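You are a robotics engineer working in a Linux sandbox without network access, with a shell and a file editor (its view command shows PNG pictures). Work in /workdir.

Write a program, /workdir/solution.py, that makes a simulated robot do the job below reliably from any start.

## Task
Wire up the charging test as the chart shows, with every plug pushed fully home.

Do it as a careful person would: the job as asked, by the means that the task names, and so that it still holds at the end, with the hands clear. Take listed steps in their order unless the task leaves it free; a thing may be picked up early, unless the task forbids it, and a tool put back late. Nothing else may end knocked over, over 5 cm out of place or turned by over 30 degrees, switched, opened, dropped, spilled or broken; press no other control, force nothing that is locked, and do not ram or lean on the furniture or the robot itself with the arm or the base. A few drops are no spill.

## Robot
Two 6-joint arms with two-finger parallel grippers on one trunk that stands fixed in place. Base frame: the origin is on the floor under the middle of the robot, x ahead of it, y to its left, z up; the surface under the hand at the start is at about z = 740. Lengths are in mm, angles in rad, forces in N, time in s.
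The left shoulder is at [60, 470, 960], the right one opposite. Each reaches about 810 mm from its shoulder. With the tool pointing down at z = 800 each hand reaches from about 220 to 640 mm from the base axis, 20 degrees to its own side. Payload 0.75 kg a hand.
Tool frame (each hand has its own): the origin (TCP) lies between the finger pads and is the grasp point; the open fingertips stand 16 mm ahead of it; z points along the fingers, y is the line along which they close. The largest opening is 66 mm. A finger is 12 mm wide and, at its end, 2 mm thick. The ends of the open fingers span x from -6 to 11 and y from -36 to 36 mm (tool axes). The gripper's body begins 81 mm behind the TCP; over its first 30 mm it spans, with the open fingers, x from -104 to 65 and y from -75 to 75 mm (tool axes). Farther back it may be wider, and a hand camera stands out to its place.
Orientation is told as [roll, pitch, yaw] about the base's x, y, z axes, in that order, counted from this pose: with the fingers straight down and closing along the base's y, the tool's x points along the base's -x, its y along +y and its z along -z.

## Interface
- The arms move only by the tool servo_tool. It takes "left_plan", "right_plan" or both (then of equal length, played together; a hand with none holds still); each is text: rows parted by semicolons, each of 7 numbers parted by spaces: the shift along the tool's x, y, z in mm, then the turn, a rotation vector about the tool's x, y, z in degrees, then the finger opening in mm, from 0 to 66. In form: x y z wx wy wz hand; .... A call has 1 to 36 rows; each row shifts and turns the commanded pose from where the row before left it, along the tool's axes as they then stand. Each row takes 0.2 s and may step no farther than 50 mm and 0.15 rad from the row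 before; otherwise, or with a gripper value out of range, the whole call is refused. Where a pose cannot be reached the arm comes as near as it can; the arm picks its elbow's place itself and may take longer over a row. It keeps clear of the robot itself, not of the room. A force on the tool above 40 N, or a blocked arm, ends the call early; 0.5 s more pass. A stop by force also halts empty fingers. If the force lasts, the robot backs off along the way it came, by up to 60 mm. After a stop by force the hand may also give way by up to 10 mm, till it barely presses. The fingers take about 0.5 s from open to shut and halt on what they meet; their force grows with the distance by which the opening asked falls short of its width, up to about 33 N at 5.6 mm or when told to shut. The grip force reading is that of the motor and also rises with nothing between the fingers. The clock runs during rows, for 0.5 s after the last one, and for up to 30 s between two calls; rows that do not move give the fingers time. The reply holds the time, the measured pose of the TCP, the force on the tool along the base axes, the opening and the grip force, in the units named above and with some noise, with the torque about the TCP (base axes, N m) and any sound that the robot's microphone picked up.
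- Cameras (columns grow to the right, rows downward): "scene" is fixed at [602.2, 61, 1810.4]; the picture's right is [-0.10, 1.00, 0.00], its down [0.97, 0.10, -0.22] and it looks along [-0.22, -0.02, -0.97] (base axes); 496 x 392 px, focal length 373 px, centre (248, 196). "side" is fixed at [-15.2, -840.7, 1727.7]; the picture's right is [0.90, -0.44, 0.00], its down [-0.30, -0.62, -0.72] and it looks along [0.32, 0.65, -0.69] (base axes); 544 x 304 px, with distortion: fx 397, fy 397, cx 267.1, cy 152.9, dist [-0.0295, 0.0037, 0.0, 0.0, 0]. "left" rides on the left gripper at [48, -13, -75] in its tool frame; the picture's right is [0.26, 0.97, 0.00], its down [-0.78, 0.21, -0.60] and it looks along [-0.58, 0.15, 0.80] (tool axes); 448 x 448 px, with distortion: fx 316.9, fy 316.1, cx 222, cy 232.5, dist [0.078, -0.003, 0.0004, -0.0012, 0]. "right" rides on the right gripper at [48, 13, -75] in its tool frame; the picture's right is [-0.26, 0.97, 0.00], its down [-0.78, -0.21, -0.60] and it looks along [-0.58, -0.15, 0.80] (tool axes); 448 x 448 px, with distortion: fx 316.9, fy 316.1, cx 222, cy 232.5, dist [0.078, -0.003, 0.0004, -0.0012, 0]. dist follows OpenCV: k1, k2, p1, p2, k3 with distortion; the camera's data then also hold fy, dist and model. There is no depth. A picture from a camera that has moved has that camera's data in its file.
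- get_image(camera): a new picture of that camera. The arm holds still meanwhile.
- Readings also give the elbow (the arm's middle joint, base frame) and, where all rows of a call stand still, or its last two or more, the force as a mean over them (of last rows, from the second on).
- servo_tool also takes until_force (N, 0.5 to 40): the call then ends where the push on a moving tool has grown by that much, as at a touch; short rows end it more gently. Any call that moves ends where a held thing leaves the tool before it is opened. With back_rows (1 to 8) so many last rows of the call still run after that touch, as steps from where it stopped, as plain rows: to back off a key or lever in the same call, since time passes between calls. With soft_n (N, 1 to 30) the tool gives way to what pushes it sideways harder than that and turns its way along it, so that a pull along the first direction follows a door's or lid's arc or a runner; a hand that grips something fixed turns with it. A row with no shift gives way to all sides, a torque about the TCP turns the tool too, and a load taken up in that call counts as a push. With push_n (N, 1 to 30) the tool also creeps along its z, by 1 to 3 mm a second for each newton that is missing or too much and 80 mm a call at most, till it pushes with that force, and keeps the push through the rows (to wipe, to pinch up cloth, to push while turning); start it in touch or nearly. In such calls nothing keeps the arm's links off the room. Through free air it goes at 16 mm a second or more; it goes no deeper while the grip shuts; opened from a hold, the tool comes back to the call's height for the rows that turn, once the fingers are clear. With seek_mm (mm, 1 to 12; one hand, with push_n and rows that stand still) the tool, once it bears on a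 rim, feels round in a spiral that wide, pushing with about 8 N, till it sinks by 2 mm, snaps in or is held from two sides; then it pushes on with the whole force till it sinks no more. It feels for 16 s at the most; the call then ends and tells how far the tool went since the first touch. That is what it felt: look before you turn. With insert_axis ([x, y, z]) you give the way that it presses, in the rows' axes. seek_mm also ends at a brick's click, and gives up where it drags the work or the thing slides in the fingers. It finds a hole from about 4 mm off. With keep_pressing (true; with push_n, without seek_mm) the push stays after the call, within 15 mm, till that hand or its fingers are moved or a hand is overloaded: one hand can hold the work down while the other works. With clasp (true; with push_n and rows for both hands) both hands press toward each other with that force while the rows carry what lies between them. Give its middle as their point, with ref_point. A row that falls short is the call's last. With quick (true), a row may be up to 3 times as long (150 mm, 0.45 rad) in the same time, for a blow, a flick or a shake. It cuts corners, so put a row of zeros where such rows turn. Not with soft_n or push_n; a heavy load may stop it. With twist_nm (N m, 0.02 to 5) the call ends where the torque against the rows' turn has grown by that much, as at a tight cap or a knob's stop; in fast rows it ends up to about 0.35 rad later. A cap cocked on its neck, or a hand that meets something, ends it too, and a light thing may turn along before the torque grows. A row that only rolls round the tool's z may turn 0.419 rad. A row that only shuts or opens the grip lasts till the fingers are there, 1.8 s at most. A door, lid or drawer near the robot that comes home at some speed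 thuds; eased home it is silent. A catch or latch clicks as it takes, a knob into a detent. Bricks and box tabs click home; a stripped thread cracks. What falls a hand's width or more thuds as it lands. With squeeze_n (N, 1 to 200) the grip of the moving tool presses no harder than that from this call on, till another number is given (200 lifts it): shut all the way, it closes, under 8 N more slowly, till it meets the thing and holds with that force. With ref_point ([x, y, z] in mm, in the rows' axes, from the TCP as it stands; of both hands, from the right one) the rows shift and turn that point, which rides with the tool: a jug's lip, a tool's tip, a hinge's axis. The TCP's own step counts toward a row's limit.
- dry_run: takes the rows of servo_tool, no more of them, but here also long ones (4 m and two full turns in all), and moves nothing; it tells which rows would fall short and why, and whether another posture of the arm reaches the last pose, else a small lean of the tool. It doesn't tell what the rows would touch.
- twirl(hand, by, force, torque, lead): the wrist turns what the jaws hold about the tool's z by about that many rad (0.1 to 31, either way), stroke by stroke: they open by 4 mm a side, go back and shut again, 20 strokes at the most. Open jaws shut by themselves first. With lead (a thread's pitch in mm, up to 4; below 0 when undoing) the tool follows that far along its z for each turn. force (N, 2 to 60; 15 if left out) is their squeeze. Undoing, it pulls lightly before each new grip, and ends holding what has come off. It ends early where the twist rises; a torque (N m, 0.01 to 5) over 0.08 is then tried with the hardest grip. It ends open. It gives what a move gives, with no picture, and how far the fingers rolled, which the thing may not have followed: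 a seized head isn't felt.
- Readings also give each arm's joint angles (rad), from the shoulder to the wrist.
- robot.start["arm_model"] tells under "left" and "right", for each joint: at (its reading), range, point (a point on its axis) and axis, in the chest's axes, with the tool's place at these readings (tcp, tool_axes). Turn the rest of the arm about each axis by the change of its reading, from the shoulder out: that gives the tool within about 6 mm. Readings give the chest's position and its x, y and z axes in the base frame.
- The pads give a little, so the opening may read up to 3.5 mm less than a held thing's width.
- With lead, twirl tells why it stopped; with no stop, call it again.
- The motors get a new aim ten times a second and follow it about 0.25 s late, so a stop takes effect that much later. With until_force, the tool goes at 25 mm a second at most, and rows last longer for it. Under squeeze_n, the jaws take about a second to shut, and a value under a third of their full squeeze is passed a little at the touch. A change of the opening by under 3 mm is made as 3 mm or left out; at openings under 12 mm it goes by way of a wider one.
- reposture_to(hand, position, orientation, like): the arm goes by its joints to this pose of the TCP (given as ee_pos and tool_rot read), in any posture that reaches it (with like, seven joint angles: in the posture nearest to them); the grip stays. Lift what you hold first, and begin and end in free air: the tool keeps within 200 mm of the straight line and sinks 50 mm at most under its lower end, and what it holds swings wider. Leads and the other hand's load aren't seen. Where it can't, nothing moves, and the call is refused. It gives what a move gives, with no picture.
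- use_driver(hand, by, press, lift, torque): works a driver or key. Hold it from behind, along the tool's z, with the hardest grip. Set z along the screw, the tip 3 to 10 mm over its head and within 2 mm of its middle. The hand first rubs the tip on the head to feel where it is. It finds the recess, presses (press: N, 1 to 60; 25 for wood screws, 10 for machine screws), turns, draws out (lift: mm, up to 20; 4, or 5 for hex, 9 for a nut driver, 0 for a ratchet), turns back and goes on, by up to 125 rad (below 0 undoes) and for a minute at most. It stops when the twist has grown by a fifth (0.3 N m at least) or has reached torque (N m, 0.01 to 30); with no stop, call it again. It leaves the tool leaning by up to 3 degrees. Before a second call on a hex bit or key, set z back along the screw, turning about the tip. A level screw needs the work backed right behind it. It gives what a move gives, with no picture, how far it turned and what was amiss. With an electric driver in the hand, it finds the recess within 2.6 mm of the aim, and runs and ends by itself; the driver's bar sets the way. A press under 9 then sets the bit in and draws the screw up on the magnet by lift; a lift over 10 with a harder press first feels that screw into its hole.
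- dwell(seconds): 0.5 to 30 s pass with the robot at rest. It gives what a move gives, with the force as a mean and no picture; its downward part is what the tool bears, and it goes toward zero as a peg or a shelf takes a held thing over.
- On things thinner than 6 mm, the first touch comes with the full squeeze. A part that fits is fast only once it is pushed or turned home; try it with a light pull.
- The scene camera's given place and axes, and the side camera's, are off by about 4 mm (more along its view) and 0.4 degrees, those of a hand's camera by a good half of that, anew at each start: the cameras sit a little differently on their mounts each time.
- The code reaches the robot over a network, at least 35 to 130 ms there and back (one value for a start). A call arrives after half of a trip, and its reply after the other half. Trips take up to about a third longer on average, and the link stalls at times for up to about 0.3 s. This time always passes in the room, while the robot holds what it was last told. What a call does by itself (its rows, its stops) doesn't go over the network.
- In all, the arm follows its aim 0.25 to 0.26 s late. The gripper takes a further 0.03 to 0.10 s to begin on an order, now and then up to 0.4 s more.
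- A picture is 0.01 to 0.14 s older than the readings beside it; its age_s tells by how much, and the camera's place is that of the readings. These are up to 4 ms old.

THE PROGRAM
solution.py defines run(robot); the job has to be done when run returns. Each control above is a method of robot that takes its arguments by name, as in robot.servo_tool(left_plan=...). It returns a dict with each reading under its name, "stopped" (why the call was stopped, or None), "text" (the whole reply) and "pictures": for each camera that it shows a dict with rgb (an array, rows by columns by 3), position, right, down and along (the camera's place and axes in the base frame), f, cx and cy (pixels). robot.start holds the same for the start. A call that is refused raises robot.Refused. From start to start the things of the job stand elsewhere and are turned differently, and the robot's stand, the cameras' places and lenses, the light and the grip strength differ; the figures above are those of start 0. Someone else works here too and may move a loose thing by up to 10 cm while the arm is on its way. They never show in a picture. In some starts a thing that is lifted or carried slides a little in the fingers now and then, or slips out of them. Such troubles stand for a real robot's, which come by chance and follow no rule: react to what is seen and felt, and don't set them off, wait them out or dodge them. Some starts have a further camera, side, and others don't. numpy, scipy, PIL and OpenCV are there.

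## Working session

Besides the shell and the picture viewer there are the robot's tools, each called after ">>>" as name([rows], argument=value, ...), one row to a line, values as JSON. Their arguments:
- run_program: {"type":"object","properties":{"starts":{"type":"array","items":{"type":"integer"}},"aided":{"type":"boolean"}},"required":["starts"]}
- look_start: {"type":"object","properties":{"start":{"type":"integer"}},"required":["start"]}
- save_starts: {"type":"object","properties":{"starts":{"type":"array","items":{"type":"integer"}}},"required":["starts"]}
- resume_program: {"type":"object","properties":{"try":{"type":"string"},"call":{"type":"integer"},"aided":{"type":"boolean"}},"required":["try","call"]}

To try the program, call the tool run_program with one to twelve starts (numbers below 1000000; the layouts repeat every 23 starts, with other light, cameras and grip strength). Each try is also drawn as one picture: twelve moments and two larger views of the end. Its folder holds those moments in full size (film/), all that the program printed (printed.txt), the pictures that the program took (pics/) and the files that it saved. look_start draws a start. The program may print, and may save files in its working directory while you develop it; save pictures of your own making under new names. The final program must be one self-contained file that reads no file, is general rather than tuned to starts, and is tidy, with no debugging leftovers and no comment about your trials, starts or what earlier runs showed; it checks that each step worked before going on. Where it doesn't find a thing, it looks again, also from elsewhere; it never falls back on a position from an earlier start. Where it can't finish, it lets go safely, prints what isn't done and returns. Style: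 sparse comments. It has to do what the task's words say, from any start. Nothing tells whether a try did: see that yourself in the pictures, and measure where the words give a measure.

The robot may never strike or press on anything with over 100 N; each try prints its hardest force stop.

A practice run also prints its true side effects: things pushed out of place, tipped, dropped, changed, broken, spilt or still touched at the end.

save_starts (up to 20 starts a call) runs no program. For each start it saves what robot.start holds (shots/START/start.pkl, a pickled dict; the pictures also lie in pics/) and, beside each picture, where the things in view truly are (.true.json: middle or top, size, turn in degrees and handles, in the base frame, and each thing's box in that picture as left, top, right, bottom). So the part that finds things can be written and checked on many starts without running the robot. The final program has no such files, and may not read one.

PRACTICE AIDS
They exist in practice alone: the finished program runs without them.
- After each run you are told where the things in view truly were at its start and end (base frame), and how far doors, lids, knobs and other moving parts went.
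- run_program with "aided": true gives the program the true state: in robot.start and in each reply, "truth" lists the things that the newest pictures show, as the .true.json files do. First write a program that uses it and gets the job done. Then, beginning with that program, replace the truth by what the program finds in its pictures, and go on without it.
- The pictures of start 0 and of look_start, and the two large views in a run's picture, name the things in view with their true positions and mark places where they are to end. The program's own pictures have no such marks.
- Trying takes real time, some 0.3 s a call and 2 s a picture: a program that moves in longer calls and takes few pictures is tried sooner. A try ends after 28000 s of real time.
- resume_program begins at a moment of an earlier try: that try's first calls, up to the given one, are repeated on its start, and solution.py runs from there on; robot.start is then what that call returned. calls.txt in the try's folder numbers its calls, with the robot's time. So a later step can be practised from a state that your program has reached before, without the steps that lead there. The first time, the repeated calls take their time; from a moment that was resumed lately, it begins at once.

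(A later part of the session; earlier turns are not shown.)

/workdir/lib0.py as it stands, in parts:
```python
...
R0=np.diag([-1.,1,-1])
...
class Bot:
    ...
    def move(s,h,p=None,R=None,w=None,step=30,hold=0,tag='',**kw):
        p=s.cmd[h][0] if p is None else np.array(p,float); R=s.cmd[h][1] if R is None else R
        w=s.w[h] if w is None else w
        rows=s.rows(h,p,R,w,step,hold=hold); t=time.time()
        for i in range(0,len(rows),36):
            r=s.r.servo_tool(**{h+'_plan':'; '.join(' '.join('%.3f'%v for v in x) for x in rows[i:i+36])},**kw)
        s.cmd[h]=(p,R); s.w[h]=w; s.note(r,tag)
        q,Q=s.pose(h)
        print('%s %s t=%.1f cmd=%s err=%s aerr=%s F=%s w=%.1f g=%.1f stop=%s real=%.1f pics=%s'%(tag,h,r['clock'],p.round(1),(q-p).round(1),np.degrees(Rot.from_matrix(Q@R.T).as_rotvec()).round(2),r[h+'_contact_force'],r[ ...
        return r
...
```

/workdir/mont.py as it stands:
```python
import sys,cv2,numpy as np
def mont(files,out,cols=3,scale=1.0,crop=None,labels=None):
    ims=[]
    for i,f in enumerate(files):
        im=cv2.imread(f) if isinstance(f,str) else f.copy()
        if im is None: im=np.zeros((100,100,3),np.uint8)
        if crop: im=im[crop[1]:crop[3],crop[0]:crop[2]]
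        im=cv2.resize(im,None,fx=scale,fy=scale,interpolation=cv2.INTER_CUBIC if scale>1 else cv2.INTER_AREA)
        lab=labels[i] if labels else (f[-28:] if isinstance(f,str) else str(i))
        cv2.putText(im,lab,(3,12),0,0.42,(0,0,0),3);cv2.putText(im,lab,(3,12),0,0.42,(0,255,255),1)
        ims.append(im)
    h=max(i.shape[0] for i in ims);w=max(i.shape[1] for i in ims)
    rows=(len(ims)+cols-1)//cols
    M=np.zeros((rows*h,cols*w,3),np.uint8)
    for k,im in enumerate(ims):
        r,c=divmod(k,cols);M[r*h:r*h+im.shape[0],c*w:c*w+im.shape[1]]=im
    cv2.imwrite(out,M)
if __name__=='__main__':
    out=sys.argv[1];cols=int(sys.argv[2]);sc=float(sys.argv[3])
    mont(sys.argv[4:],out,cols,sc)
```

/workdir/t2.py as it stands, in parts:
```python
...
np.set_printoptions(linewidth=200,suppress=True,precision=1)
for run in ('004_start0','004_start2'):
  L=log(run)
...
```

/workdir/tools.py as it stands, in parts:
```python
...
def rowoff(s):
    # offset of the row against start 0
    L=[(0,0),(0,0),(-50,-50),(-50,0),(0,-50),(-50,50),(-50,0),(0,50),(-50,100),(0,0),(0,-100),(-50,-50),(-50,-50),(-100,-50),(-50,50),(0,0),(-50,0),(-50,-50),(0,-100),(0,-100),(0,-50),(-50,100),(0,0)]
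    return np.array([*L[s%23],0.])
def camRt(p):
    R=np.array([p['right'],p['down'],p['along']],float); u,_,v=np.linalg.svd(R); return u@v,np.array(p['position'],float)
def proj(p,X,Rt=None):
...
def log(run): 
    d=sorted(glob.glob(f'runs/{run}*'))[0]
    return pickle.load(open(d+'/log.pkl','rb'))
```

View /workdir/v/a.png

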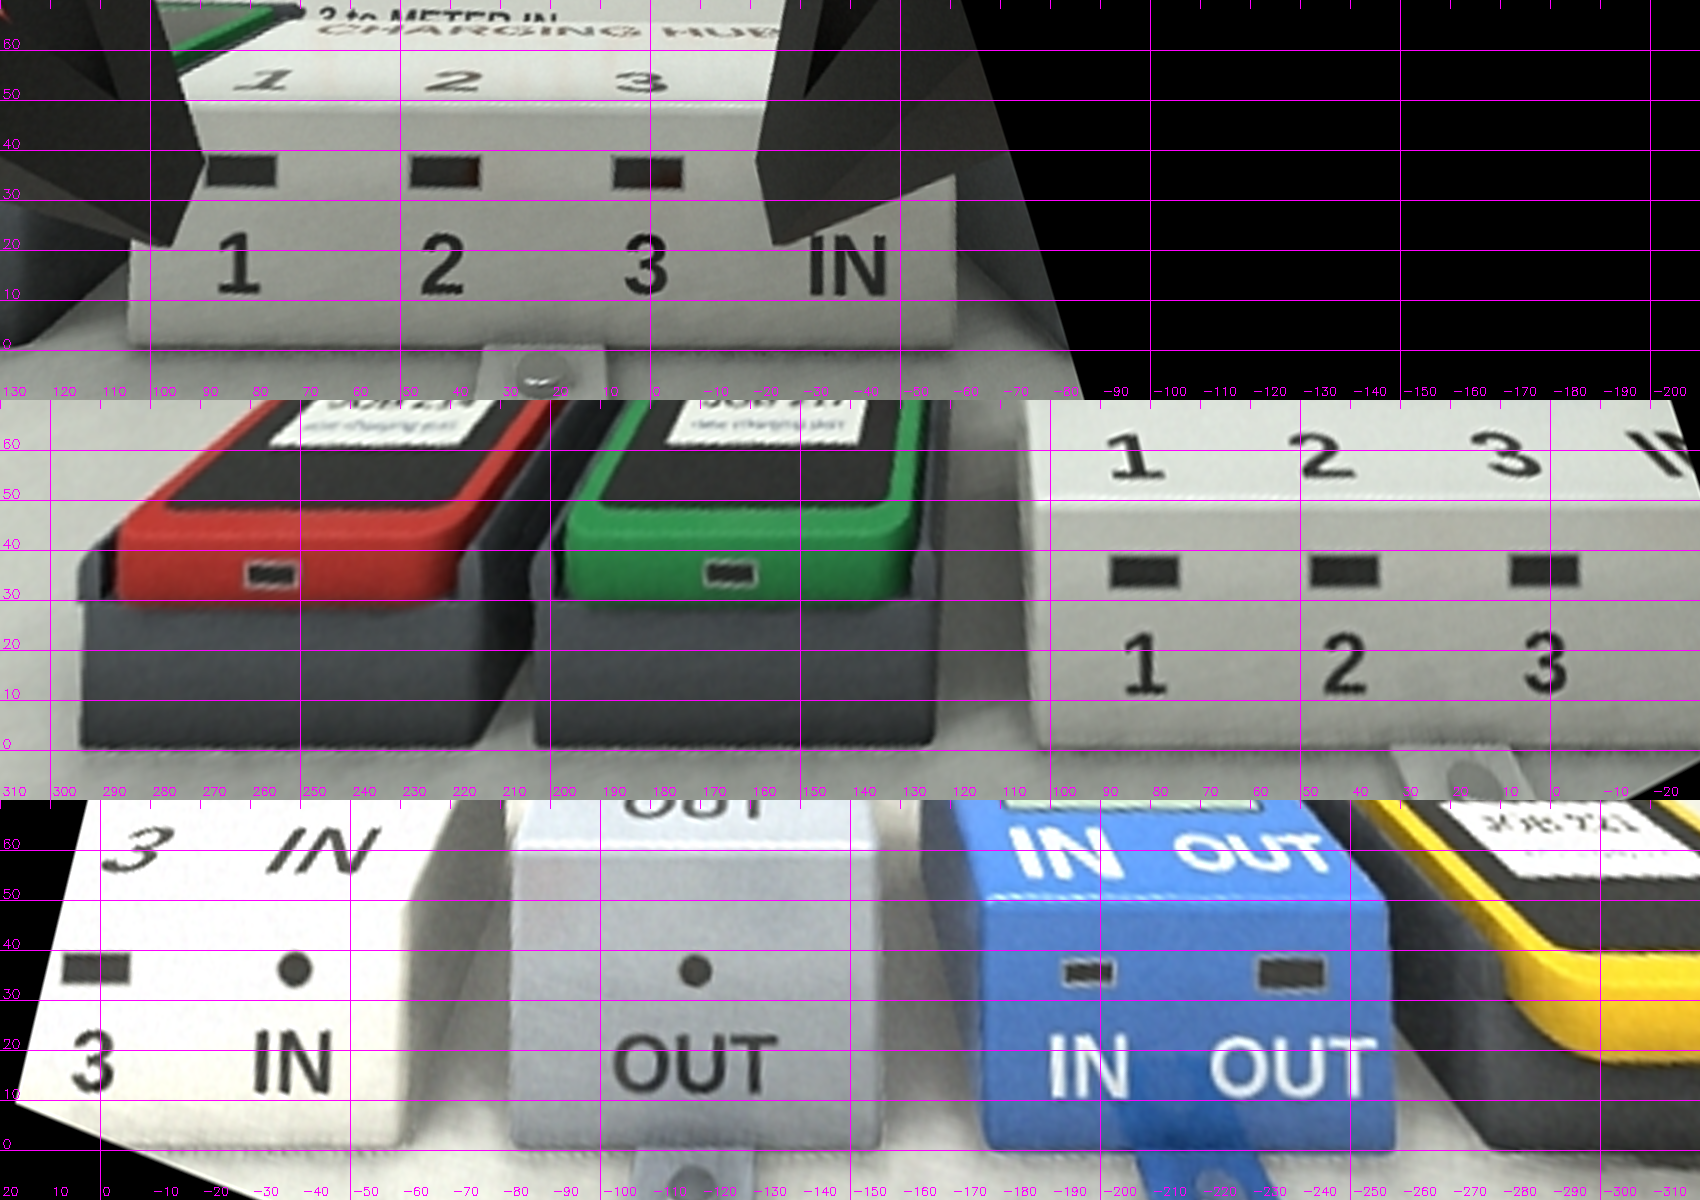

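```bash
cd /workdir; cat > vis0.py <<'EOF'
import numpy as np, cv2, math
def rod(v): return cv2.Rodrigues(np.asarray(v,float))[0]
def unrod(R): return cv2.Rodrigues(np.ascontiguousarray(R))[0].ravel()
def unit(v): return v/np.maximum(np.linalg.norm(v,axis=-1,keepdims=True),1e-9)
def oval(a,b,ra,rb,n=12,t0=0,t1=360):
    t=np.radians(np.linspace(t0,t1,n,endpoint=(t1-t0)%360!=0)); return np.c_[a+ra*np.cos(t),b+rb*np.sin(t)]
def box2(a,b,ra,rb): return np.array([[a-ra,b-rb],[a+ra,b-rb],[a+ra,b+rb],[a-ra,b+rb]],float)
def P(*v): return np.array(v,float).reshape(-1,2)
GLYPH={'1':(114,[P(13,0,108,0,108,21,76,21,76,141,49,141,14,118,14,96,48,117,48,21,13,21)]),
'2':(114,[P(7,0,106,0,106,23,40,23,49,35,90,71,103,96,100,123,82,140,56,143,27,136,8,103,37,101,43,116,57,121,71,116,75,102,69,87,23,43,7,20)]),
'3':(114,[P(5,38,20,8,56,-2,93,8,107,39,98,61,73,72,95,84,103,106,90,133,56,143,22,133,7,104,35,102,41,116,55,121,70,116,74,102,68,88,41,83,41,60,71,55,78,41,72,25,56,20,41,26,33,41)]),
'I':(57,[P(14,0,43,0,43,141,14,141)]),
'N':(148,[P(14,0,40,0,39,107,100,0,134,0,134,141,108,141,109,33,47,141,14,141)]),
'O':(159,[oval(80,70.5,72.5,74,14),oval(80,70.5,42,50.5,12)[::-1]]),
'U':(148,[np.r_[oval(74,54,62,57,7,180,360),P(135,141,106,141),oval(74,54,32,33,5,360,180.01),P(42,141,12,141)]]),
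'T':(125,[P(48,0,77,0,77,118,123,118,123,141,2,141,2,118,48,118)])}
def word(s,a,b,h,w):
    at=-sum(GLYPH[c][0] for c in s)/2; out=[]
    for c in s:
        out+=[(g+[at,0])*[w/141,h/141]+[a,b] for g in GLYPH[c][1]]; at+=GLYPH[c][0]
    return out
DARK=np.array([-1,-1,-1.])/3
HUE={'red':np.array([1,-.5,-.5]),'green':np.array([-.6,1,-.4]),'yellow':np.array([.6,.4,-1]),'blue':np.array([-.8,-.2,1])}
DIM=dict(zp=36,hub=21.,pitch=40.,hubw=82.,hubd=84.,hubh=50.,sup=-119.,supw=37.,supd=120.,suph=60.,met=-217.,metw=42.,metd=84.,meth=50.,mp=21.,
 Aw=6.7,Ah=2.95,Cw=4.6,Ch=1.85,Rr=3.3,
 hb=11.5,hh=12.,hw=12.,ho=0.,sb=11.5,sh=11.2,sw=11.2,so=0.,mb=10.5,mh=12.,mw=12.,mo=0.,m2b=10.8,m2h=11.3,m2w=11.3,m2o=0.,
 tb=7.,th=14.,tw=14.,to=0.,stb=8.,sth=11.5,stw=11.5,mtb=6.,mth=14.,mtw=14.,mt2b=7.,mt2h=11.,mt2w=11.,
 slx=58.,slh=17.5,slw=27.,mlx=41.,mlh=11.5,mlw=28.5,
 crw=40.,crx=0.,crh=29.5,pz0=29.,pz1=43.,scx=74.,sch=66.,scw=29.5,lbx=42.,lbh=14.,lbw=23.,px=0.,pzp=36.,tabw=12.,tabx=-18.,tabh=2.,lz=43.)
PHONE={'red':255.,'green':163.,'yellow':-318.}
def outlines(d):
    """(part, points, closed, face normal, colour change toward the left of the line, weight)"""
    out=[]
    F,U=np.array([-1.,0,0]),np.array([0,0,1.])
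    def front(g,c,part=0,x=0,closed=True,w=1): out.append((part,np.c_[np.full(len(g),x),-g[:,0],g[:,1]],closed,F,c,w))
    def top(g,z,c,part=0,closed=True,w=1): out.append((part,np.c_[g[:,1],-g[:,0],np.full(len(g),z)],closed,U,c,w))
    A=lambda y:box2(-y,d['zp'],d['Aw'],d['Ah']); Ro=lambda y:oval(-y,d['zp'],d['Rr']*1.02,d['Rr']*1.02)
    for i,s in enumerate(['1','2','3','IN']):
        y=d['hub']+(1.5-i)*d['pitch']
        front(A(y) if i<3 else Ro(y),DARK)
        for g in word(s,-y+d['ho'],d['hb'],d['hh'],d['hw']): front(g,DARK)
        for g in word(s,-y+d['to'],d['tb'],d['th'],d['tw']): top(g,d['hubh'],DARK)
    front(Ro(d['sup']),DARK)
    for g in word('OUT',-d['sup']+d['so'],d['sb'],d['sh'],d['sw']): front(g,DARK)
    for g in word('OUT',-d['sup'],d['stb'],d['sth'],d['stw']): top(g,d['suph'],DARK)
    top(box2(-d['sup'],d['slx'],d['slw'],d['slh']),d['suph'],-DARK)
    top(box2(-d['met'],d['mlx'],d['mlw'],d['mlh']),d['meth'],-DARK)
    a,b=d['met']+d['mp'],d['met']-d['mp']
    front(box2(-a,d['zp'],d['Cw'],d['Ch']),DARK);front(A(b),DARK)
    for g in word('IN',-a+d['mo'],d['mb'],d['mh'],d['mw'])+word('OUT',-b+d['m2o'],d['m2b'],d['m2h'],d['m2w']): front(g,np.array([.7,.3,0]))
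    for g in word('IN',-a,d['mtb'],d['mth'],d['mtw'])+word('OUT',-b,d['mt2b'],d['mt2h'],d['mt2w']): top(g,d['meth'],np.array([.7,.3,0]))
    m=-d['met']
    for g in (P(m-d['metw']+3,0,m-14,0),P(m+14,0,m+d['metw']-3,0)): front(g,HUE['blue'],closed=False,w=.5)
    for k,(c,y) in enumerate(PHONE.items(),1):
        front(P(-y-d['crw']+2,0,-y+d['crw']-2,0),DARK,x=d['crx'],closed=False,w=.5)
        front(box2(-y,d['pzp'],d['Cw'],d['Ch']),DARK,k,d['px'])
        front(P(-y-26,d['pz0'],-y+26,d['pz0']),HUE[c],k,d['px'],False,.5)
        top(box2(-y,d['scx'],d['scw'],d['sch']),d['pz1'],-HUE[c],k,w=.5)
        top(box2(-y,d['lbx'],d['lbw'],d['lbh']),d['lz'],-DARK,k)
    return out
def edgels(lines,step=1.6):
    rows=[]
    for li,(part,pts,closed,nrm,col,w) in enumerate(lines):
        for a,b in zip(pts,np.roll(pts,-1,0)[:len(pts)-(not closed)]):
            L=np.linalg.norm(b-a)
            n=1 if L<2.6 else int(min(max(2,round(L/step)-1),L**.62+1))
            m=min(.5,1.0/L)
            for u in (np.linspace(m,1-m,n) if n>1 else [.5]): rows.append([*(a+u*(b-a)),*((b-a)/L),*nrm,*col,part,w,li,u,L])
    return np.array(rows)
def solids(d):
    s=[(0,d['hubd'],d['hub'],d['hubw'],d['hubh']),(0,d['supd'],d['sup'],d['supw'],d['suph']),(0,d['metd'],d['met'],d['metw'],d['meth'])]+[(0,150,y,38,41) for y in PHONE.values()]
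    return np.array([[[a+.8,y-w,-1],[b,y+w,h-.8]] for a,b,y,w,h in s])
class Cam:
    def __init__(s,p):
        s.rgb=np.ascontiguousarray(p['rgb']); s.im=cv2.GaussianBlur(s.rgb.astype(np.float32),(0,0),.7)
        s.f=np.array([p['f'],p.get('fy',p['f'])]);s.c=np.array([p['cx'],p['cy']])-.5;s.k=np.array(p.get('dist',np.zeros(5)),float)
        u,_,v=np.linalg.svd(np.array([p['right'],p['down'],p['along']],float).T); s.R=u@v; s.t=np.array(p['position'],float)
        s.h,s.w=s.rgb.shape[:2]; s.free=np.ones((s.h,s.w),np.uint8)
    def pix(s,Y):
        z=np.maximum(Y[...,2],1e-3); x,y=Y[...,0]/z,Y[...,1]/z; r=np.minimum(x*x+y*y,2.5); k=1+s.k[0]*r+s.k[1]*r*r
        return np.stack([x*k+2*s.k[2]*x*y+s.k[3]*(r+2*x*x),y*k+s.k[2]*(r+2*y*y)+2*s.k[3]*x*y],-1)*s.f+s.c
    def proj(s,X): return s.pix((X-s.t)@s.R)
    def rays(s,uv):
        uv=np.asarray(uv,float).reshape(-1,2); d=np.c_[(uv-s.c)/s.f,np.ones(len(uv))]
        for _ in range(6): d[:,:2]+=(uv-s.pix(d))/s.f
        return d@s.R.T
    def inside(s,uv,m=3):
        ok=(uv[:,0]>m)&(uv[:,1]>m)&(uv[:,0]<s.w-1-m)&(uv[:,1]<s.h-1-m)
        i=np.where(ok[:,None],uv,0).round().astype(int)
        return ok&(s.free[i[:,1],i[:,0]]>0)
    def sample(s,uv,im=None):
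        uv=uv.astype(np.float32); return cv2.remap(s.im if im is None else im,uv[...,0],uv[...,1],cv2.INTER_LINEAR,borderMode=cv2.BORDER_REPLICATE)
    def seek(s,uv,n,col,reach):
        """offset along n to the best matching edge, and its contrast"""
        o=np.arange(-reach-1,reach+1.01,.5); t=n[:,::-1]*[1,-1]
        g=uv[:,None]+n[:,None]*o[None,:,None]
        v=sum(s.sample(g+t[:,None]*a) for a in(-.8,0,.8))/3
        d=np.einsum('nkc,nc->nk',v[:,2:]-v[:,:-2],col); o=o[1:-1]
        lv=v.max(2); d=d/(25+lv.max(1,keepdims=True))
        pk=(d[:,1:-1]>=d[:,2:])&(d[:,1:-1]>d[:,:-2])
        sc=np.where(pk,np.minimum(d[:,1:-1],.12+.2*d[:,1:-1])*np.exp(-.5*(o[1:-1]/(.7*reach+.5))**2),-1)
        i=sc.argmax(1)+1; r=np.arange(len(i)); a,b,c=d[r,i-1],d[r,i],d[r,i+1]
        return o[i]+.25*np.clip((a-c)/np.minimum(a-2*b+c,-1e-6),-1,1),np.where(sc.max(1)>0,b,0)
def blocked(X,eye,S):
    d=eye-X; d=np.where(np.abs(d)<1e-6,1e-6,d)
    a=(S[None,:,0]-X[:,None])/d[:,None]; b=(S[None,:,1]-X[:,None])/d[:,None]
    lo=np.minimum(a,b).max(2);hi=np.maximum(a,b).min(2)
    return ((lo<hi)&(lo>0)&(lo<1)).any(1)
def view(cam,X,T,N,S=None,graze=.12):
    uv=cam.proj(X); e=unit(cam.t-X); t=cam.proj(X+.2*T)-uv
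    ok=cam.inside(uv)&((e*N).sum(1)>graze)&((X-cam.t)@cam.R[:,2]>20)
    if S is not None: ok&=~blocked(X,cam.t,S)
    n=unit(t)[:,::-1]*[1,-1]
    return uv,n,ok
def shift_search(cam,uv,n,col,reach,rolls=(0,),zooms=(1,)):
    """best image shift, roll and zoom of oriented edge points"""
    im=cv2.GaussianBlur(cam.im,(0,0),1.0); lv=cv2.dilate(im.max(2),np.ones((7,7)))+25
    gx=cv2.Sobel(im,-1,1,0)/8/lv[...,None];gy=cv2.Sobel(im,-1,0,1)/8/lv[...,None]
    k=cam.free/(.03+np.sqrt((gx*gx+gy*gy).max(2))); G=np.concatenate([gx*k[...,None],gy*k[...,None]],2)
    G=cv2.GaussianBlur(G.astype(np.float32),(0,0),.8)
    pad=reach+60; G=np.pad(G,((pad,pad),(pad,pad),(0,0))); m=uv.mean(0); best=(-1e9,)
    if len(uv)>300:
        i=np.linspace(0,len(uv)-1,300).astype(int); uv,n,col=uv[i],n[i],col[i]
    W=np.c_[n[:,:1]*col,n[:,1:]*col].astype(np.float32)
    for a in rolls:
      for z in zooms:
        Q=np.array([[math.cos(a),-math.sin(a)],[math.sin(a),math.cos(a)]])*z
        q=np.clip(((uv-m)@Q.T+m).round().astype(int),-50,[cam.w+50,cam.h+50])+pad
        acc=0
        for (x,y),w in zip(q,W): acc=acc+G[y-reach:y+reach+1:2,x-reach:x+reach+1:2]@w
        j=np.unravel_index(acc.argmax(),acc.shape)
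        if acc[j]>best[0]: best=(acc[j],Q,m+np.array(j[::-1])*2-reach-Q@m)
    return best[0]/len(uv),best[1],best[2]
EOF
cat > cal1.py <<'EOF'
from tools import *
from vis0 import *
import lib0,sys
def place(E,ph):
    X=E[:,:3].copy();T=E[:,3:6].copy()
    for k,y in enumerate(PHONE.values(),1):
        i=E[:,12]==k; Q=rod([0,0,ph[k-1,2]]); c=np.array([0,y,0]); X[i]=(X[i]-c)@Q.T+c+[ph[k-1,0],ph[k-1,1],0];T[i]=T[i]@Q.T
    return X,T
def jac(cam,X,n):
    J=[];uv=cam.proj(X);D=[]
    for a in np.eye(3): D.append(((cam.proj(X+a*.05)-uv)*n).sum(1)/.05)
    D=np.array(D).T
    return np.c_[-D,np.cross(D,X-cam.t)],D
def fit(cam,E,S,ph,sig=(10,.06),coarse=True):
    X,T=place(E,ph);R0,t0=cam.R.copy(),cam.t.copy();P0=np.diag([sig[0]**-2]*3+[sig[1]**-2]*3)
    def upd(J,r,w):
        e=np.r_[cam.t-t0,unrod(cam.R@R0.T)];H=J.T@(J*w[:,None])+P0
        d=np.linalg.solve(H,J.T@(w*r)-P0@e);cam.t=cam.t+d[:3];cam.R=rod(d[3:])@cam.R;return H
    if coarse:
        uv,n,ok=view(cam,X,T,E[:,6:9],S)
        if ok.sum()<30: return None
        sc,Q,o=shift_search(cam,uv[ok],n[ok],E[ok,9:12],50,np.radians([-5,-2.5,0,2.5,5]),(.9,.95,1,1.05,1.1))
        tg=uv[ok]@Q.T+o
        for _ in range(3):
            e=tg-cam.proj(X[ok]);J=np.vstack([jac(cam,X[ok],np.array([a]))[0] for a in np.eye(2)])
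            upd(J,e.T.ravel(),np.full(2*len(e),.5/len(e)))
    for reach in (7,6,5,4,3,2,2,1.5):
        uv,n,ok=view(cam,X,T,E[:,6:9],S)
        if ok.sum()<30: return None
        r,c=cam.seek(uv[ok],n[ok],E[ok,9:12],reach);J,D=jac(cam,X[ok],n[ok]);w0=np.clip((c-.02)/.06,0,1)*E[ok,13]
        tg=uv[ok]+n[ok]*r[:,None]
        for _ in range(3):
            r=((tg-cam.proj(X[ok]))*n[ok]).sum(1);w=w0/(1+(r/(.25*reach))**2)**1.5
            H=upd(J,r,w)
    return dict(ok=np.where(ok)[0],tg=tg,n=n[ok],w=w,w0=w0,q=((np.abs(r)<.8)&(w0>.2)).mean(),H=H,rms=np.sqrt((w*r*r).sum()/w.sum()))
def fingers(cam,h):
    m=np.ones((448,448),np.uint8)
    pl=[[(0,148),(120,140),(118,180),(0,385)],[(334,193),(448,262),(448,448),(362,448),(315,222)]]
    for p in pl:
        p=np.array(p)
        if h=='right': p=np.c_[444-p[:,0],p[:,1]]
        cv2.fillPoly(m,[p],0)
    cam.free=cv2.erode(m,np.ones((17,17)))
def draw(cam,X,ok=None,sc=2):
    im=cv2.resize(cam.rgb[...,::-1],None,fx=sc,fy=sc,interpolation=cv2.INTER_CUBIC)
    for u in cam.proj(X if ok is None else X[ok]): cv2.circle(im,tuple((((u+.5)*sc-.5)*16).astype(int)),10,(255,0,255),-1,cv2.LINE_AA,4)
    return im[::-1,::-1].copy()
def frames(run,s):
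    L=log(run);out=[];last=L[0]
    for i,r in enumerate(L):
        if 'clock' in r: last=r
        if i and r.get('pictures'):
            for h,p in r['pictures'].items():
                if h in('left','right'): out.append((run,i,h,p,last,r['tag']))
    return out
if __name__=='__main__':
    if os.path.exists('dim.pkl'): DIM.update(pickle.load(open('dim.pkl','rb')))
    E=edgels(outlines(DIM));S=solids(DIM);print(len(E));res=[];ims=[]
    for run,s in (('004_start0',0),('004_start2',2),('004_start7',7)):
        ph=np.zeros((3,3)); ph[2,0]=-13 if s==0 else 0
        for run,i,h,p,last,tag in frames(run,s):
            if tag=='frp' and len(sys.argv)<2: continue
            cam=Cam(p);cam.t-=rowoff(s)+[537,0,740];fingers(cam,h);R0,t0=cam.R.copy(),cam.t.copy()
            f=fit(cam,E,S,ph)
            if f is None: print(run,i,'none');continue
            res.append(dict(f,run=run,s=s,i=i,h=h,R=cam.R,t=cam.t,R0=R0,t0=t0,last={k:v for k,v in last.items() if k!='pictures'},tag=tag,cam=cam))
            if s==0 and len(res)%5==1: ims.append(draw(cam,place(E,ph)[0],f['ok'],1.4))
            del cam.im,cam.rgb,cam.free
    print(np.round([r['q'] for r in res],2))
    pickle.dump(res,open('fits.pkl','wb'));mont(ims[:9],'v/a.png',3)
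EOF
time python3 cal1.py
```

```text
1339
[0.57 0.55 0.57 0.79 0.58 0.45 0.52 0.75 0.54 0.65 0.75 0.81 0.9  0.71
 0.75 0.77 0.89 0.76 0.81 0.63 0.88 0.74 0.95 0.81 0.67 0.88 0.55 0.77
 0.69 0.76 0.7  0.7  0.66 0.61 0.73 0.68 0.43 0.56 0.63 0.51 0.68 0.67
 0.62 0.85 0.76 0.72 0.82 0.74 0.81 0.84 0.84 0.64 0.83 0.8  0.6  0.64
 0.58 0.55 0.7  0.56 0.5  0.65 0.54 0.59 0.72 0.71 0.68 0.77 0.7  0.76
 0.77 0.75 0.79 0.81 0.73 0.76 0.84 0.69 0.65 0.65 0.77 0.71 0.62 0.81
 0.77 0.58 0.64 0.85 0.61 0.62 0.6  0.67 0.58 0.62 0.62 0.58 0.85 0.67
 0.71 0.84 0.76 0.83 0.79 0.76 0.74 0.79 0.86 0.57 0.71 0.54 0.56 0.64
 0.63 0.81 0.68 0.69 0.66 0.75 0.6  0.67 0.73 0.67 0.63 0.72 0.8  0.66
 0.66 0.74 0.67 0.62 0.82 0.47 0.49 0.56 0.62 0.67 0.66 0.76 0.79 0.59
 0.59 0.73 0.61 0.53 0.67 0.62 0.52 0.63 0.64 0.59 0.59 0.77 0.62 0.61
 0.73 0.61 0.75 0.65 0.68 0.8 ]
real	0m23.443s
user	0m22.239s
sys	0m1.131s
```

View /workdir/v/a.png

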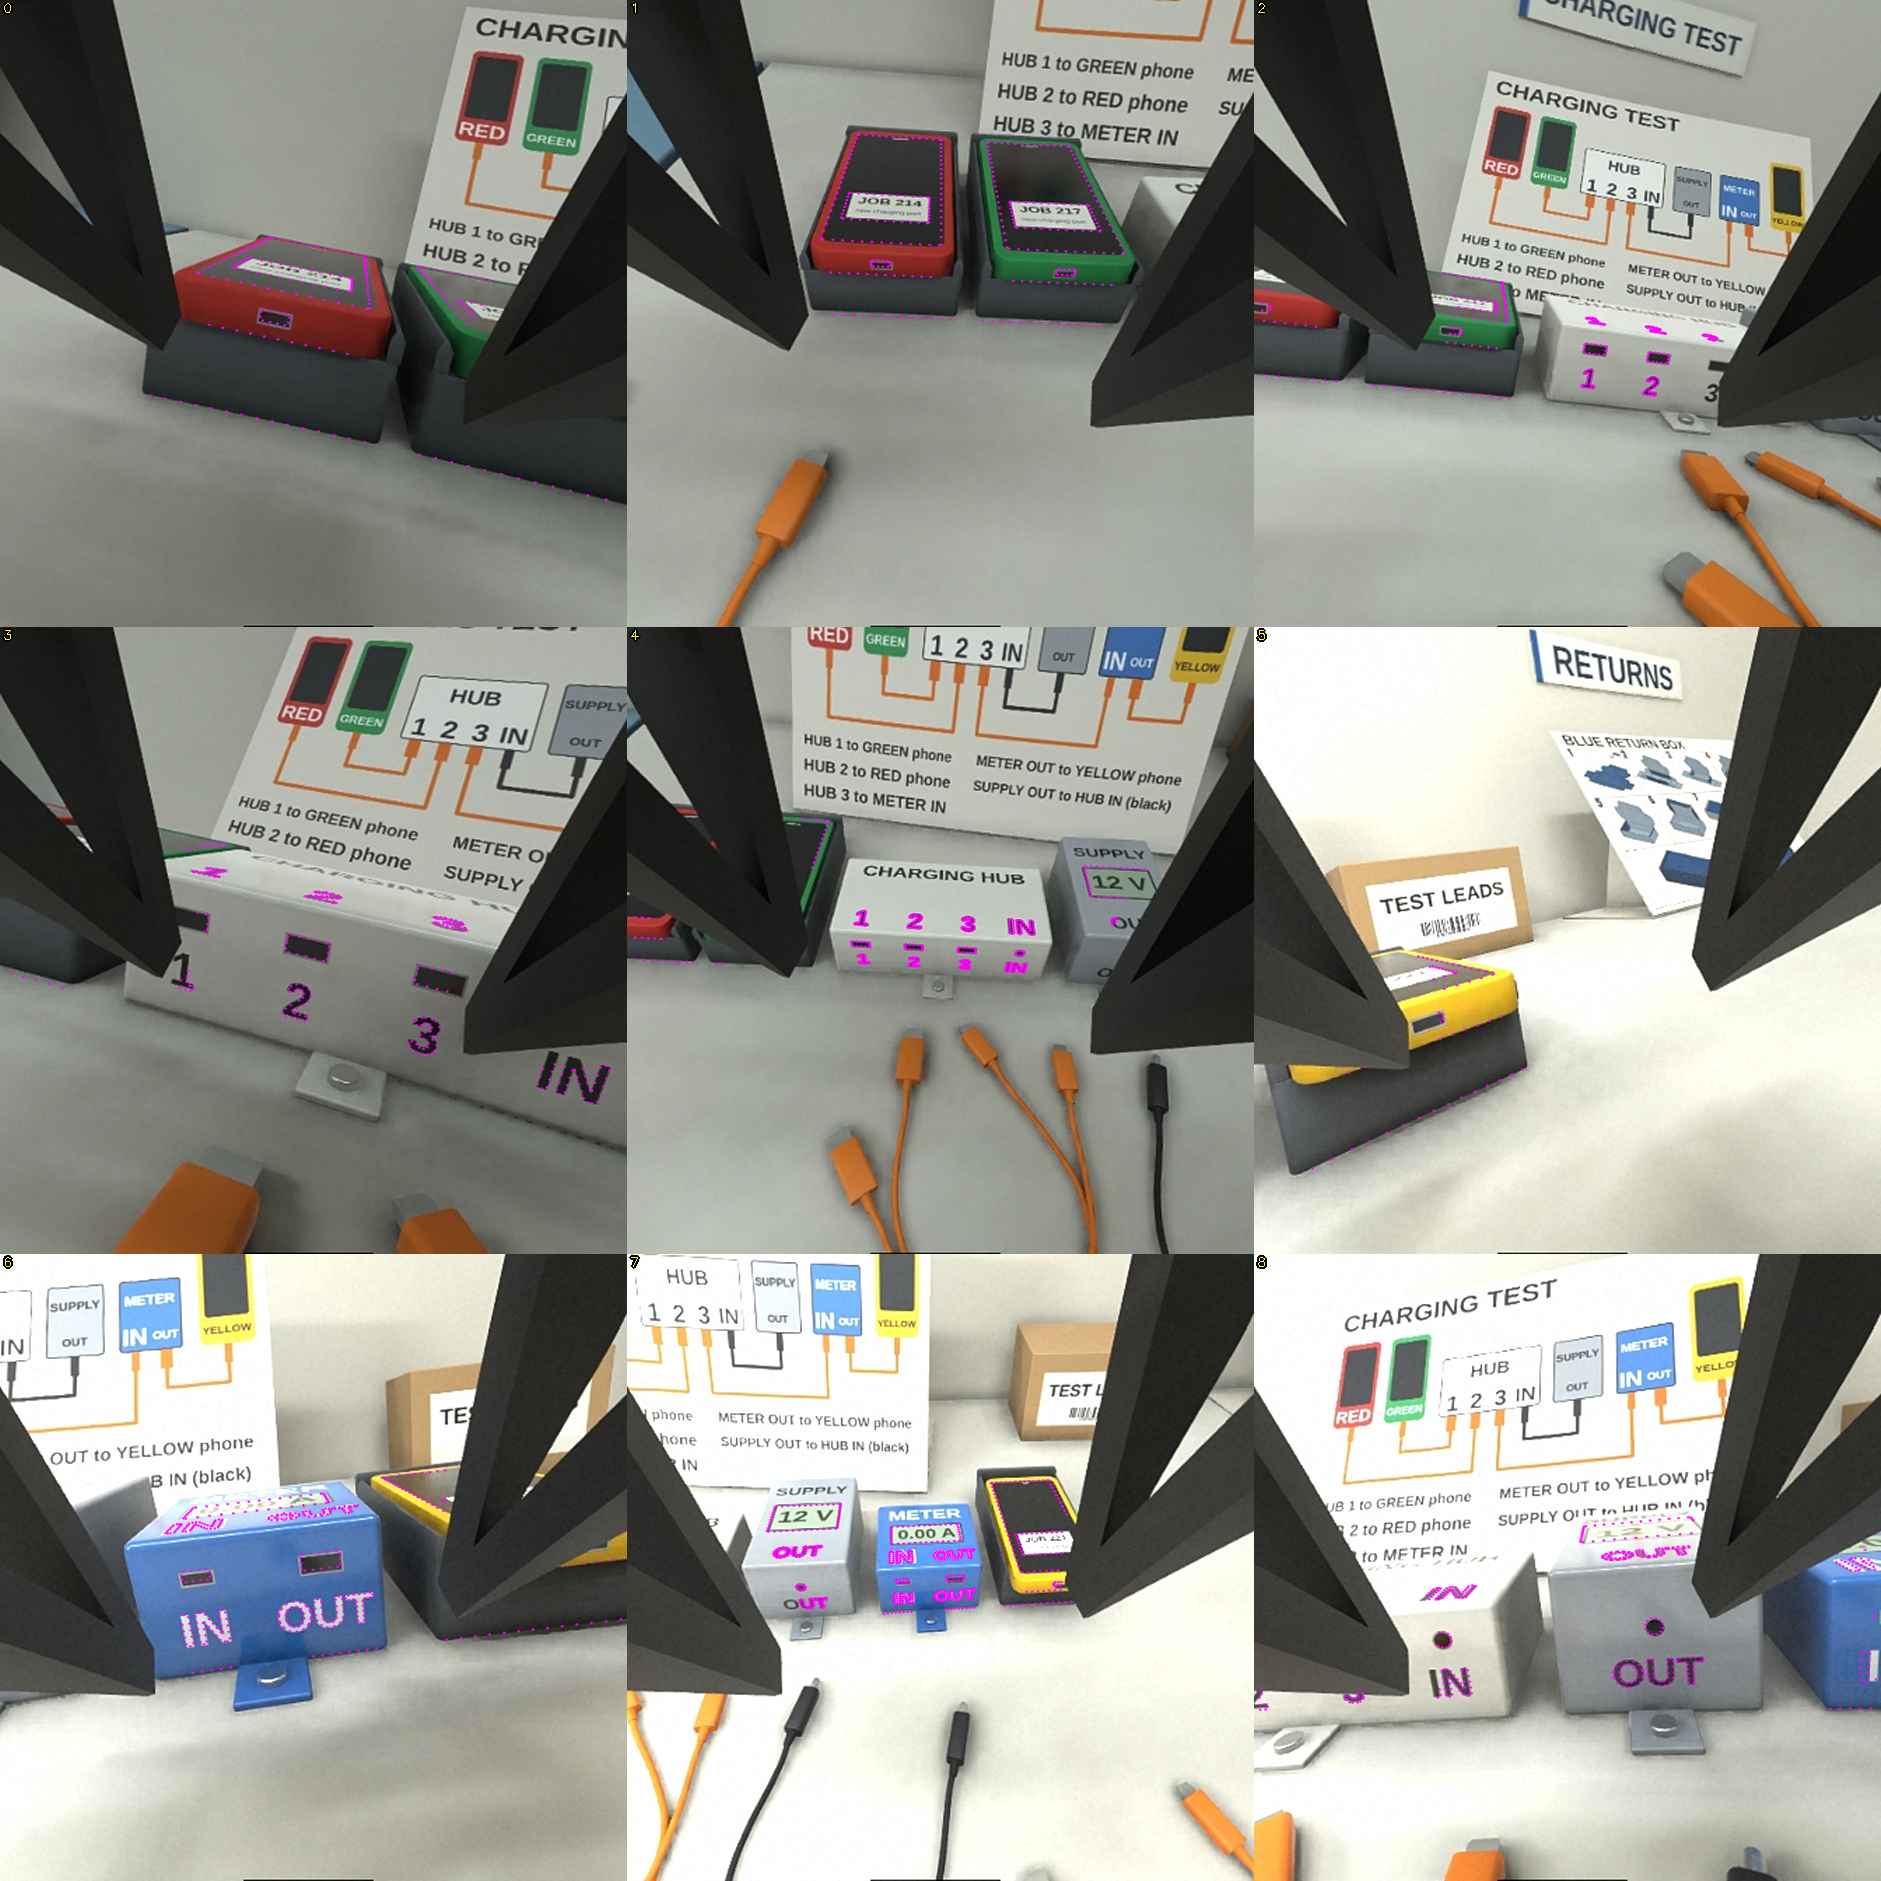

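```bash
cd /workdir; cat > cal2.py <<'EOF'
from cal1 import *
if os.path.exists('dim.pkl'): DIM.update(pickle.load(open('dim.pkl','rb')))
res=pickle.load(open('fits.pkl','rb'))
keys=[k for k in DIM if k not in('zp','hubw','hubd','supw','supd','metw','metd','crw','crh','tabw','tabx','tabh')]
lines=outlines(DIM);E=edgels(lines)
def resample(d):
    rows=[];ls=outlines(d)
    for (part,pts,closed,*_),(p2,pts2,*_) in zip(lines,ls):
        for a,b,a2,b2 in zip(pts,np.roll(pts,-1,0)[:len(pts)-(not closed)],pts2,np.roll(pts2,-1,0)):
            L=np.linalg.norm(b-a);n=1 if L<2.6 else int(min(max(2,round(L/1.6)-1),L**.62+1));m=min(.5,1/L)
            for u in (np.linspace(m,1-m,n) if n>1 else [.5]): rows.append(a2+u*(b2-a2))
    return np.array(rows)
B=np.array([resample({**DIM,k:DIM[k]+.01})-E[:,:3] for k in keys])/.01
extra=[np.outer(E[:,12]==3,[1,0,0]),np.outer(E[:,14]>=0,[0,0,0])]
n=len(keys)+1;H=np.eye(n)/9;g=np.zeros(n)
for r in res:
    if r['q']<.45: continue
    ph=np.zeros((3,3)); ph[2,0]=-13 if r['s']==0 else 0
    X=place(E,ph)[0][r['ok']];cam=r['cam'];J,D=jac(cam,X,r['n']);e=((r['tg']-cam.proj(X))*r['n']).sum(1);w=r['w0']/(1+(e/.8)**2)
    A=np.c_[np.einsum('kni,ni->nk',B[:,r['ok']],D),(E[r['ok'],12]==3)*D[:,0]*(r['s']==0)]
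    Hc=J.T@(J*w[:,None])+np.diag([.01]*3+[200]*3);C=A.T@(J*w[:,None])
    H+=A.T@(A*w[:,None])-C@np.linalg.solve(Hc,C.T);g+=A.T@(w*e)-C@np.linalg.solve(Hc,J.T@(w*e))
d=np.linalg.solve(H,g)*1.3
for k,v in zip(keys,d): DIM[k]+=v
print({k:(round(float(DIM[k]),2),round(float(v),2)) for k,v in zip(keys,d)} if len(sys.argv)>1 else np.abs(d).max(),d[-1],np.mean([r['q'] for r in res]),np.mean([r['rms'] for r in res]))
pickle.dump(DIM,open('dim.pkl','wb'))
EOF
for i in 1 2 3 4 5 6; do python3 cal2.py; python3 cal1.py >/dev/null; done; python3 cal2.py v; python3 cal1.py
```

```text
2.2530116046994406 -0.12266375748901447 0.6872926965111883 0.257233658497446
0.786167160901067 0.10642113318683864 0.8839002655667233 0.19611762898549692
0.4554631301475095 0.11374699511220196 0.9096857073445944 0.17983716457493384
0.13116838620871085 0.10305232622122833 0.913066592678128 0.17764360587808672
0.1025848081381006 0.1025848081381006 0.9130491939595391 0.17768755824788546
0.10487586415885483 0.10487586415885483 0.9134790883673582 0.17769185564922138
{'hub': (20.03, -0.0), 'pitch': (39.95, 0.0), 'hubh': (50.02, 0.0), 'sup': (-119.83, -0.01), 'suph': (60.05, 0.0), 'met': (-217.81, -0.01), 'meth': (50.05, 0.0), 'mp': (20.04, 0.0), 'Aw': (6.75, -0.0), 'Ah': (2.94, 0.0), 'Cw': (4.59, -0.0), 'Ch': (1.6, -0.0), 'Rr': (3.3, -0.0), 'hb': (12.4, -0.0), 'hh': (11.62, -0.0), 'hw': (11.8, -0.0), 'ho': (-0.21, 0.0), 'sb': (12.7, 0.0), 'sh': (11.04, -0.0), 'sw': (10.92, -0.0), 'so': (-0.14, 0.0), 'mb': (12.3, -0.0), 'mh': (11.79, -0.0), 'mw': (11.79, 0.0), 'mo': (0.01, 0.0), 'm2b': (12.67, 0.0), 'm2h': (11.07, -0.0), 'm2w': (10.9, 0.0), 'm2o': (-0.12, -0.01), 'tb': (6.64, -0.0), 'th': (15.41, -0.0), 'tw': (15.61, 0.0), 'to': (-0.3, 0.0), 'stb': (8.91, -0.0), 'sth': (11.08, 0.0), 'stw': (10.83, 0.0), 'mtb':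 (6.13, -0.0), 'mth': (16.27, 0.0), 'mtw': (15.78, 0.0), 'mt2b': (8.58, 0.0), 'mt2h': (11.66, -0.01), 'mt2w': (10.87, 0.0), 'slx': (58.65, -0.0), 'slh': (15.63, 0.0), 'slw': (25.28, -0.0), 'mlx': (41.74, -0.0), 'mlh': (11.34, -0.0), 'mlw': (28.39, -0.0), 'crx': (2.92, -0.0), 'pz0': (29.62, -0.0), 'pz1': (42.88, -0.0), 'scx': (73.71, 0.0), 'sch': (64.85, 0.0), 'scw': (30.72, -0.0), 'lbx': (44.32, 0.0), 'lbh': (13.5, -0.0), 'lbw': (22.23, -0.0), 'px': (0.25, -0.0), 'pzp': (35.78, -0.0), 'lz': (43.1, -0.0)} 0.10937346420492024 0.9136555685032084 0.17783954051119974
1331
[0.97 0.99 0.95 0.97 0.98 0.97 0.89 0.94 0.98 0.9  0.86 0.98 1.   0.75
 0.98 0.95 0.99 0.97 0.99 0.75 0.98 0.96 1.   0.99 0.95 0.95 0.9  0.86
 0.93 0.89 0.88 0.93 0.95 0.93 0.82 0.94 0.78 0.94 0.94 0.75 0.92 0.95
 0.82 1.   0.95 0.96 0.92 0.99 0.95 0.96 1.   0.78 0.95 0.98 0.95 0.92
 0.91 0.97 0.93 0.96 0.88 0.84 0.97 0.9  0.98 0.98 0.96 0.85 0.98 0.98
 0.86 0.97 0.86 0.85 0.97 0.87 1.   0.91 0.87 0.95 0.92 0.95 0.95 0.91
 0.94 0.96 0.91 0.87 0.96 0.88 0.82 0.95 0.88 0.93 0.97 0.84 0.75 0.98
 0.99 0.94 0.97 1.   0.93 0.95 0.92 1.   1.   0.98 0.9  0.95 0.96 0.89
 0.98 0.97 0.93 0.96 0.88 0.76 0.95 0.9  0.75 0.98 0.89 0.79 0.93 0.81
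 0.71 0.95 0.82 0.87 0.95 0.92 0.89 1.   0.91 0.91 0.95 0.87 0.9  0.92
 0.89 0.85 0.92 0.84 0.83 0.93 0.69 0.74 0.95 0.72 0.75 0.97 0.96 0.82
 0.89 0.86 0.86 0.9  0.73 0.94]
```

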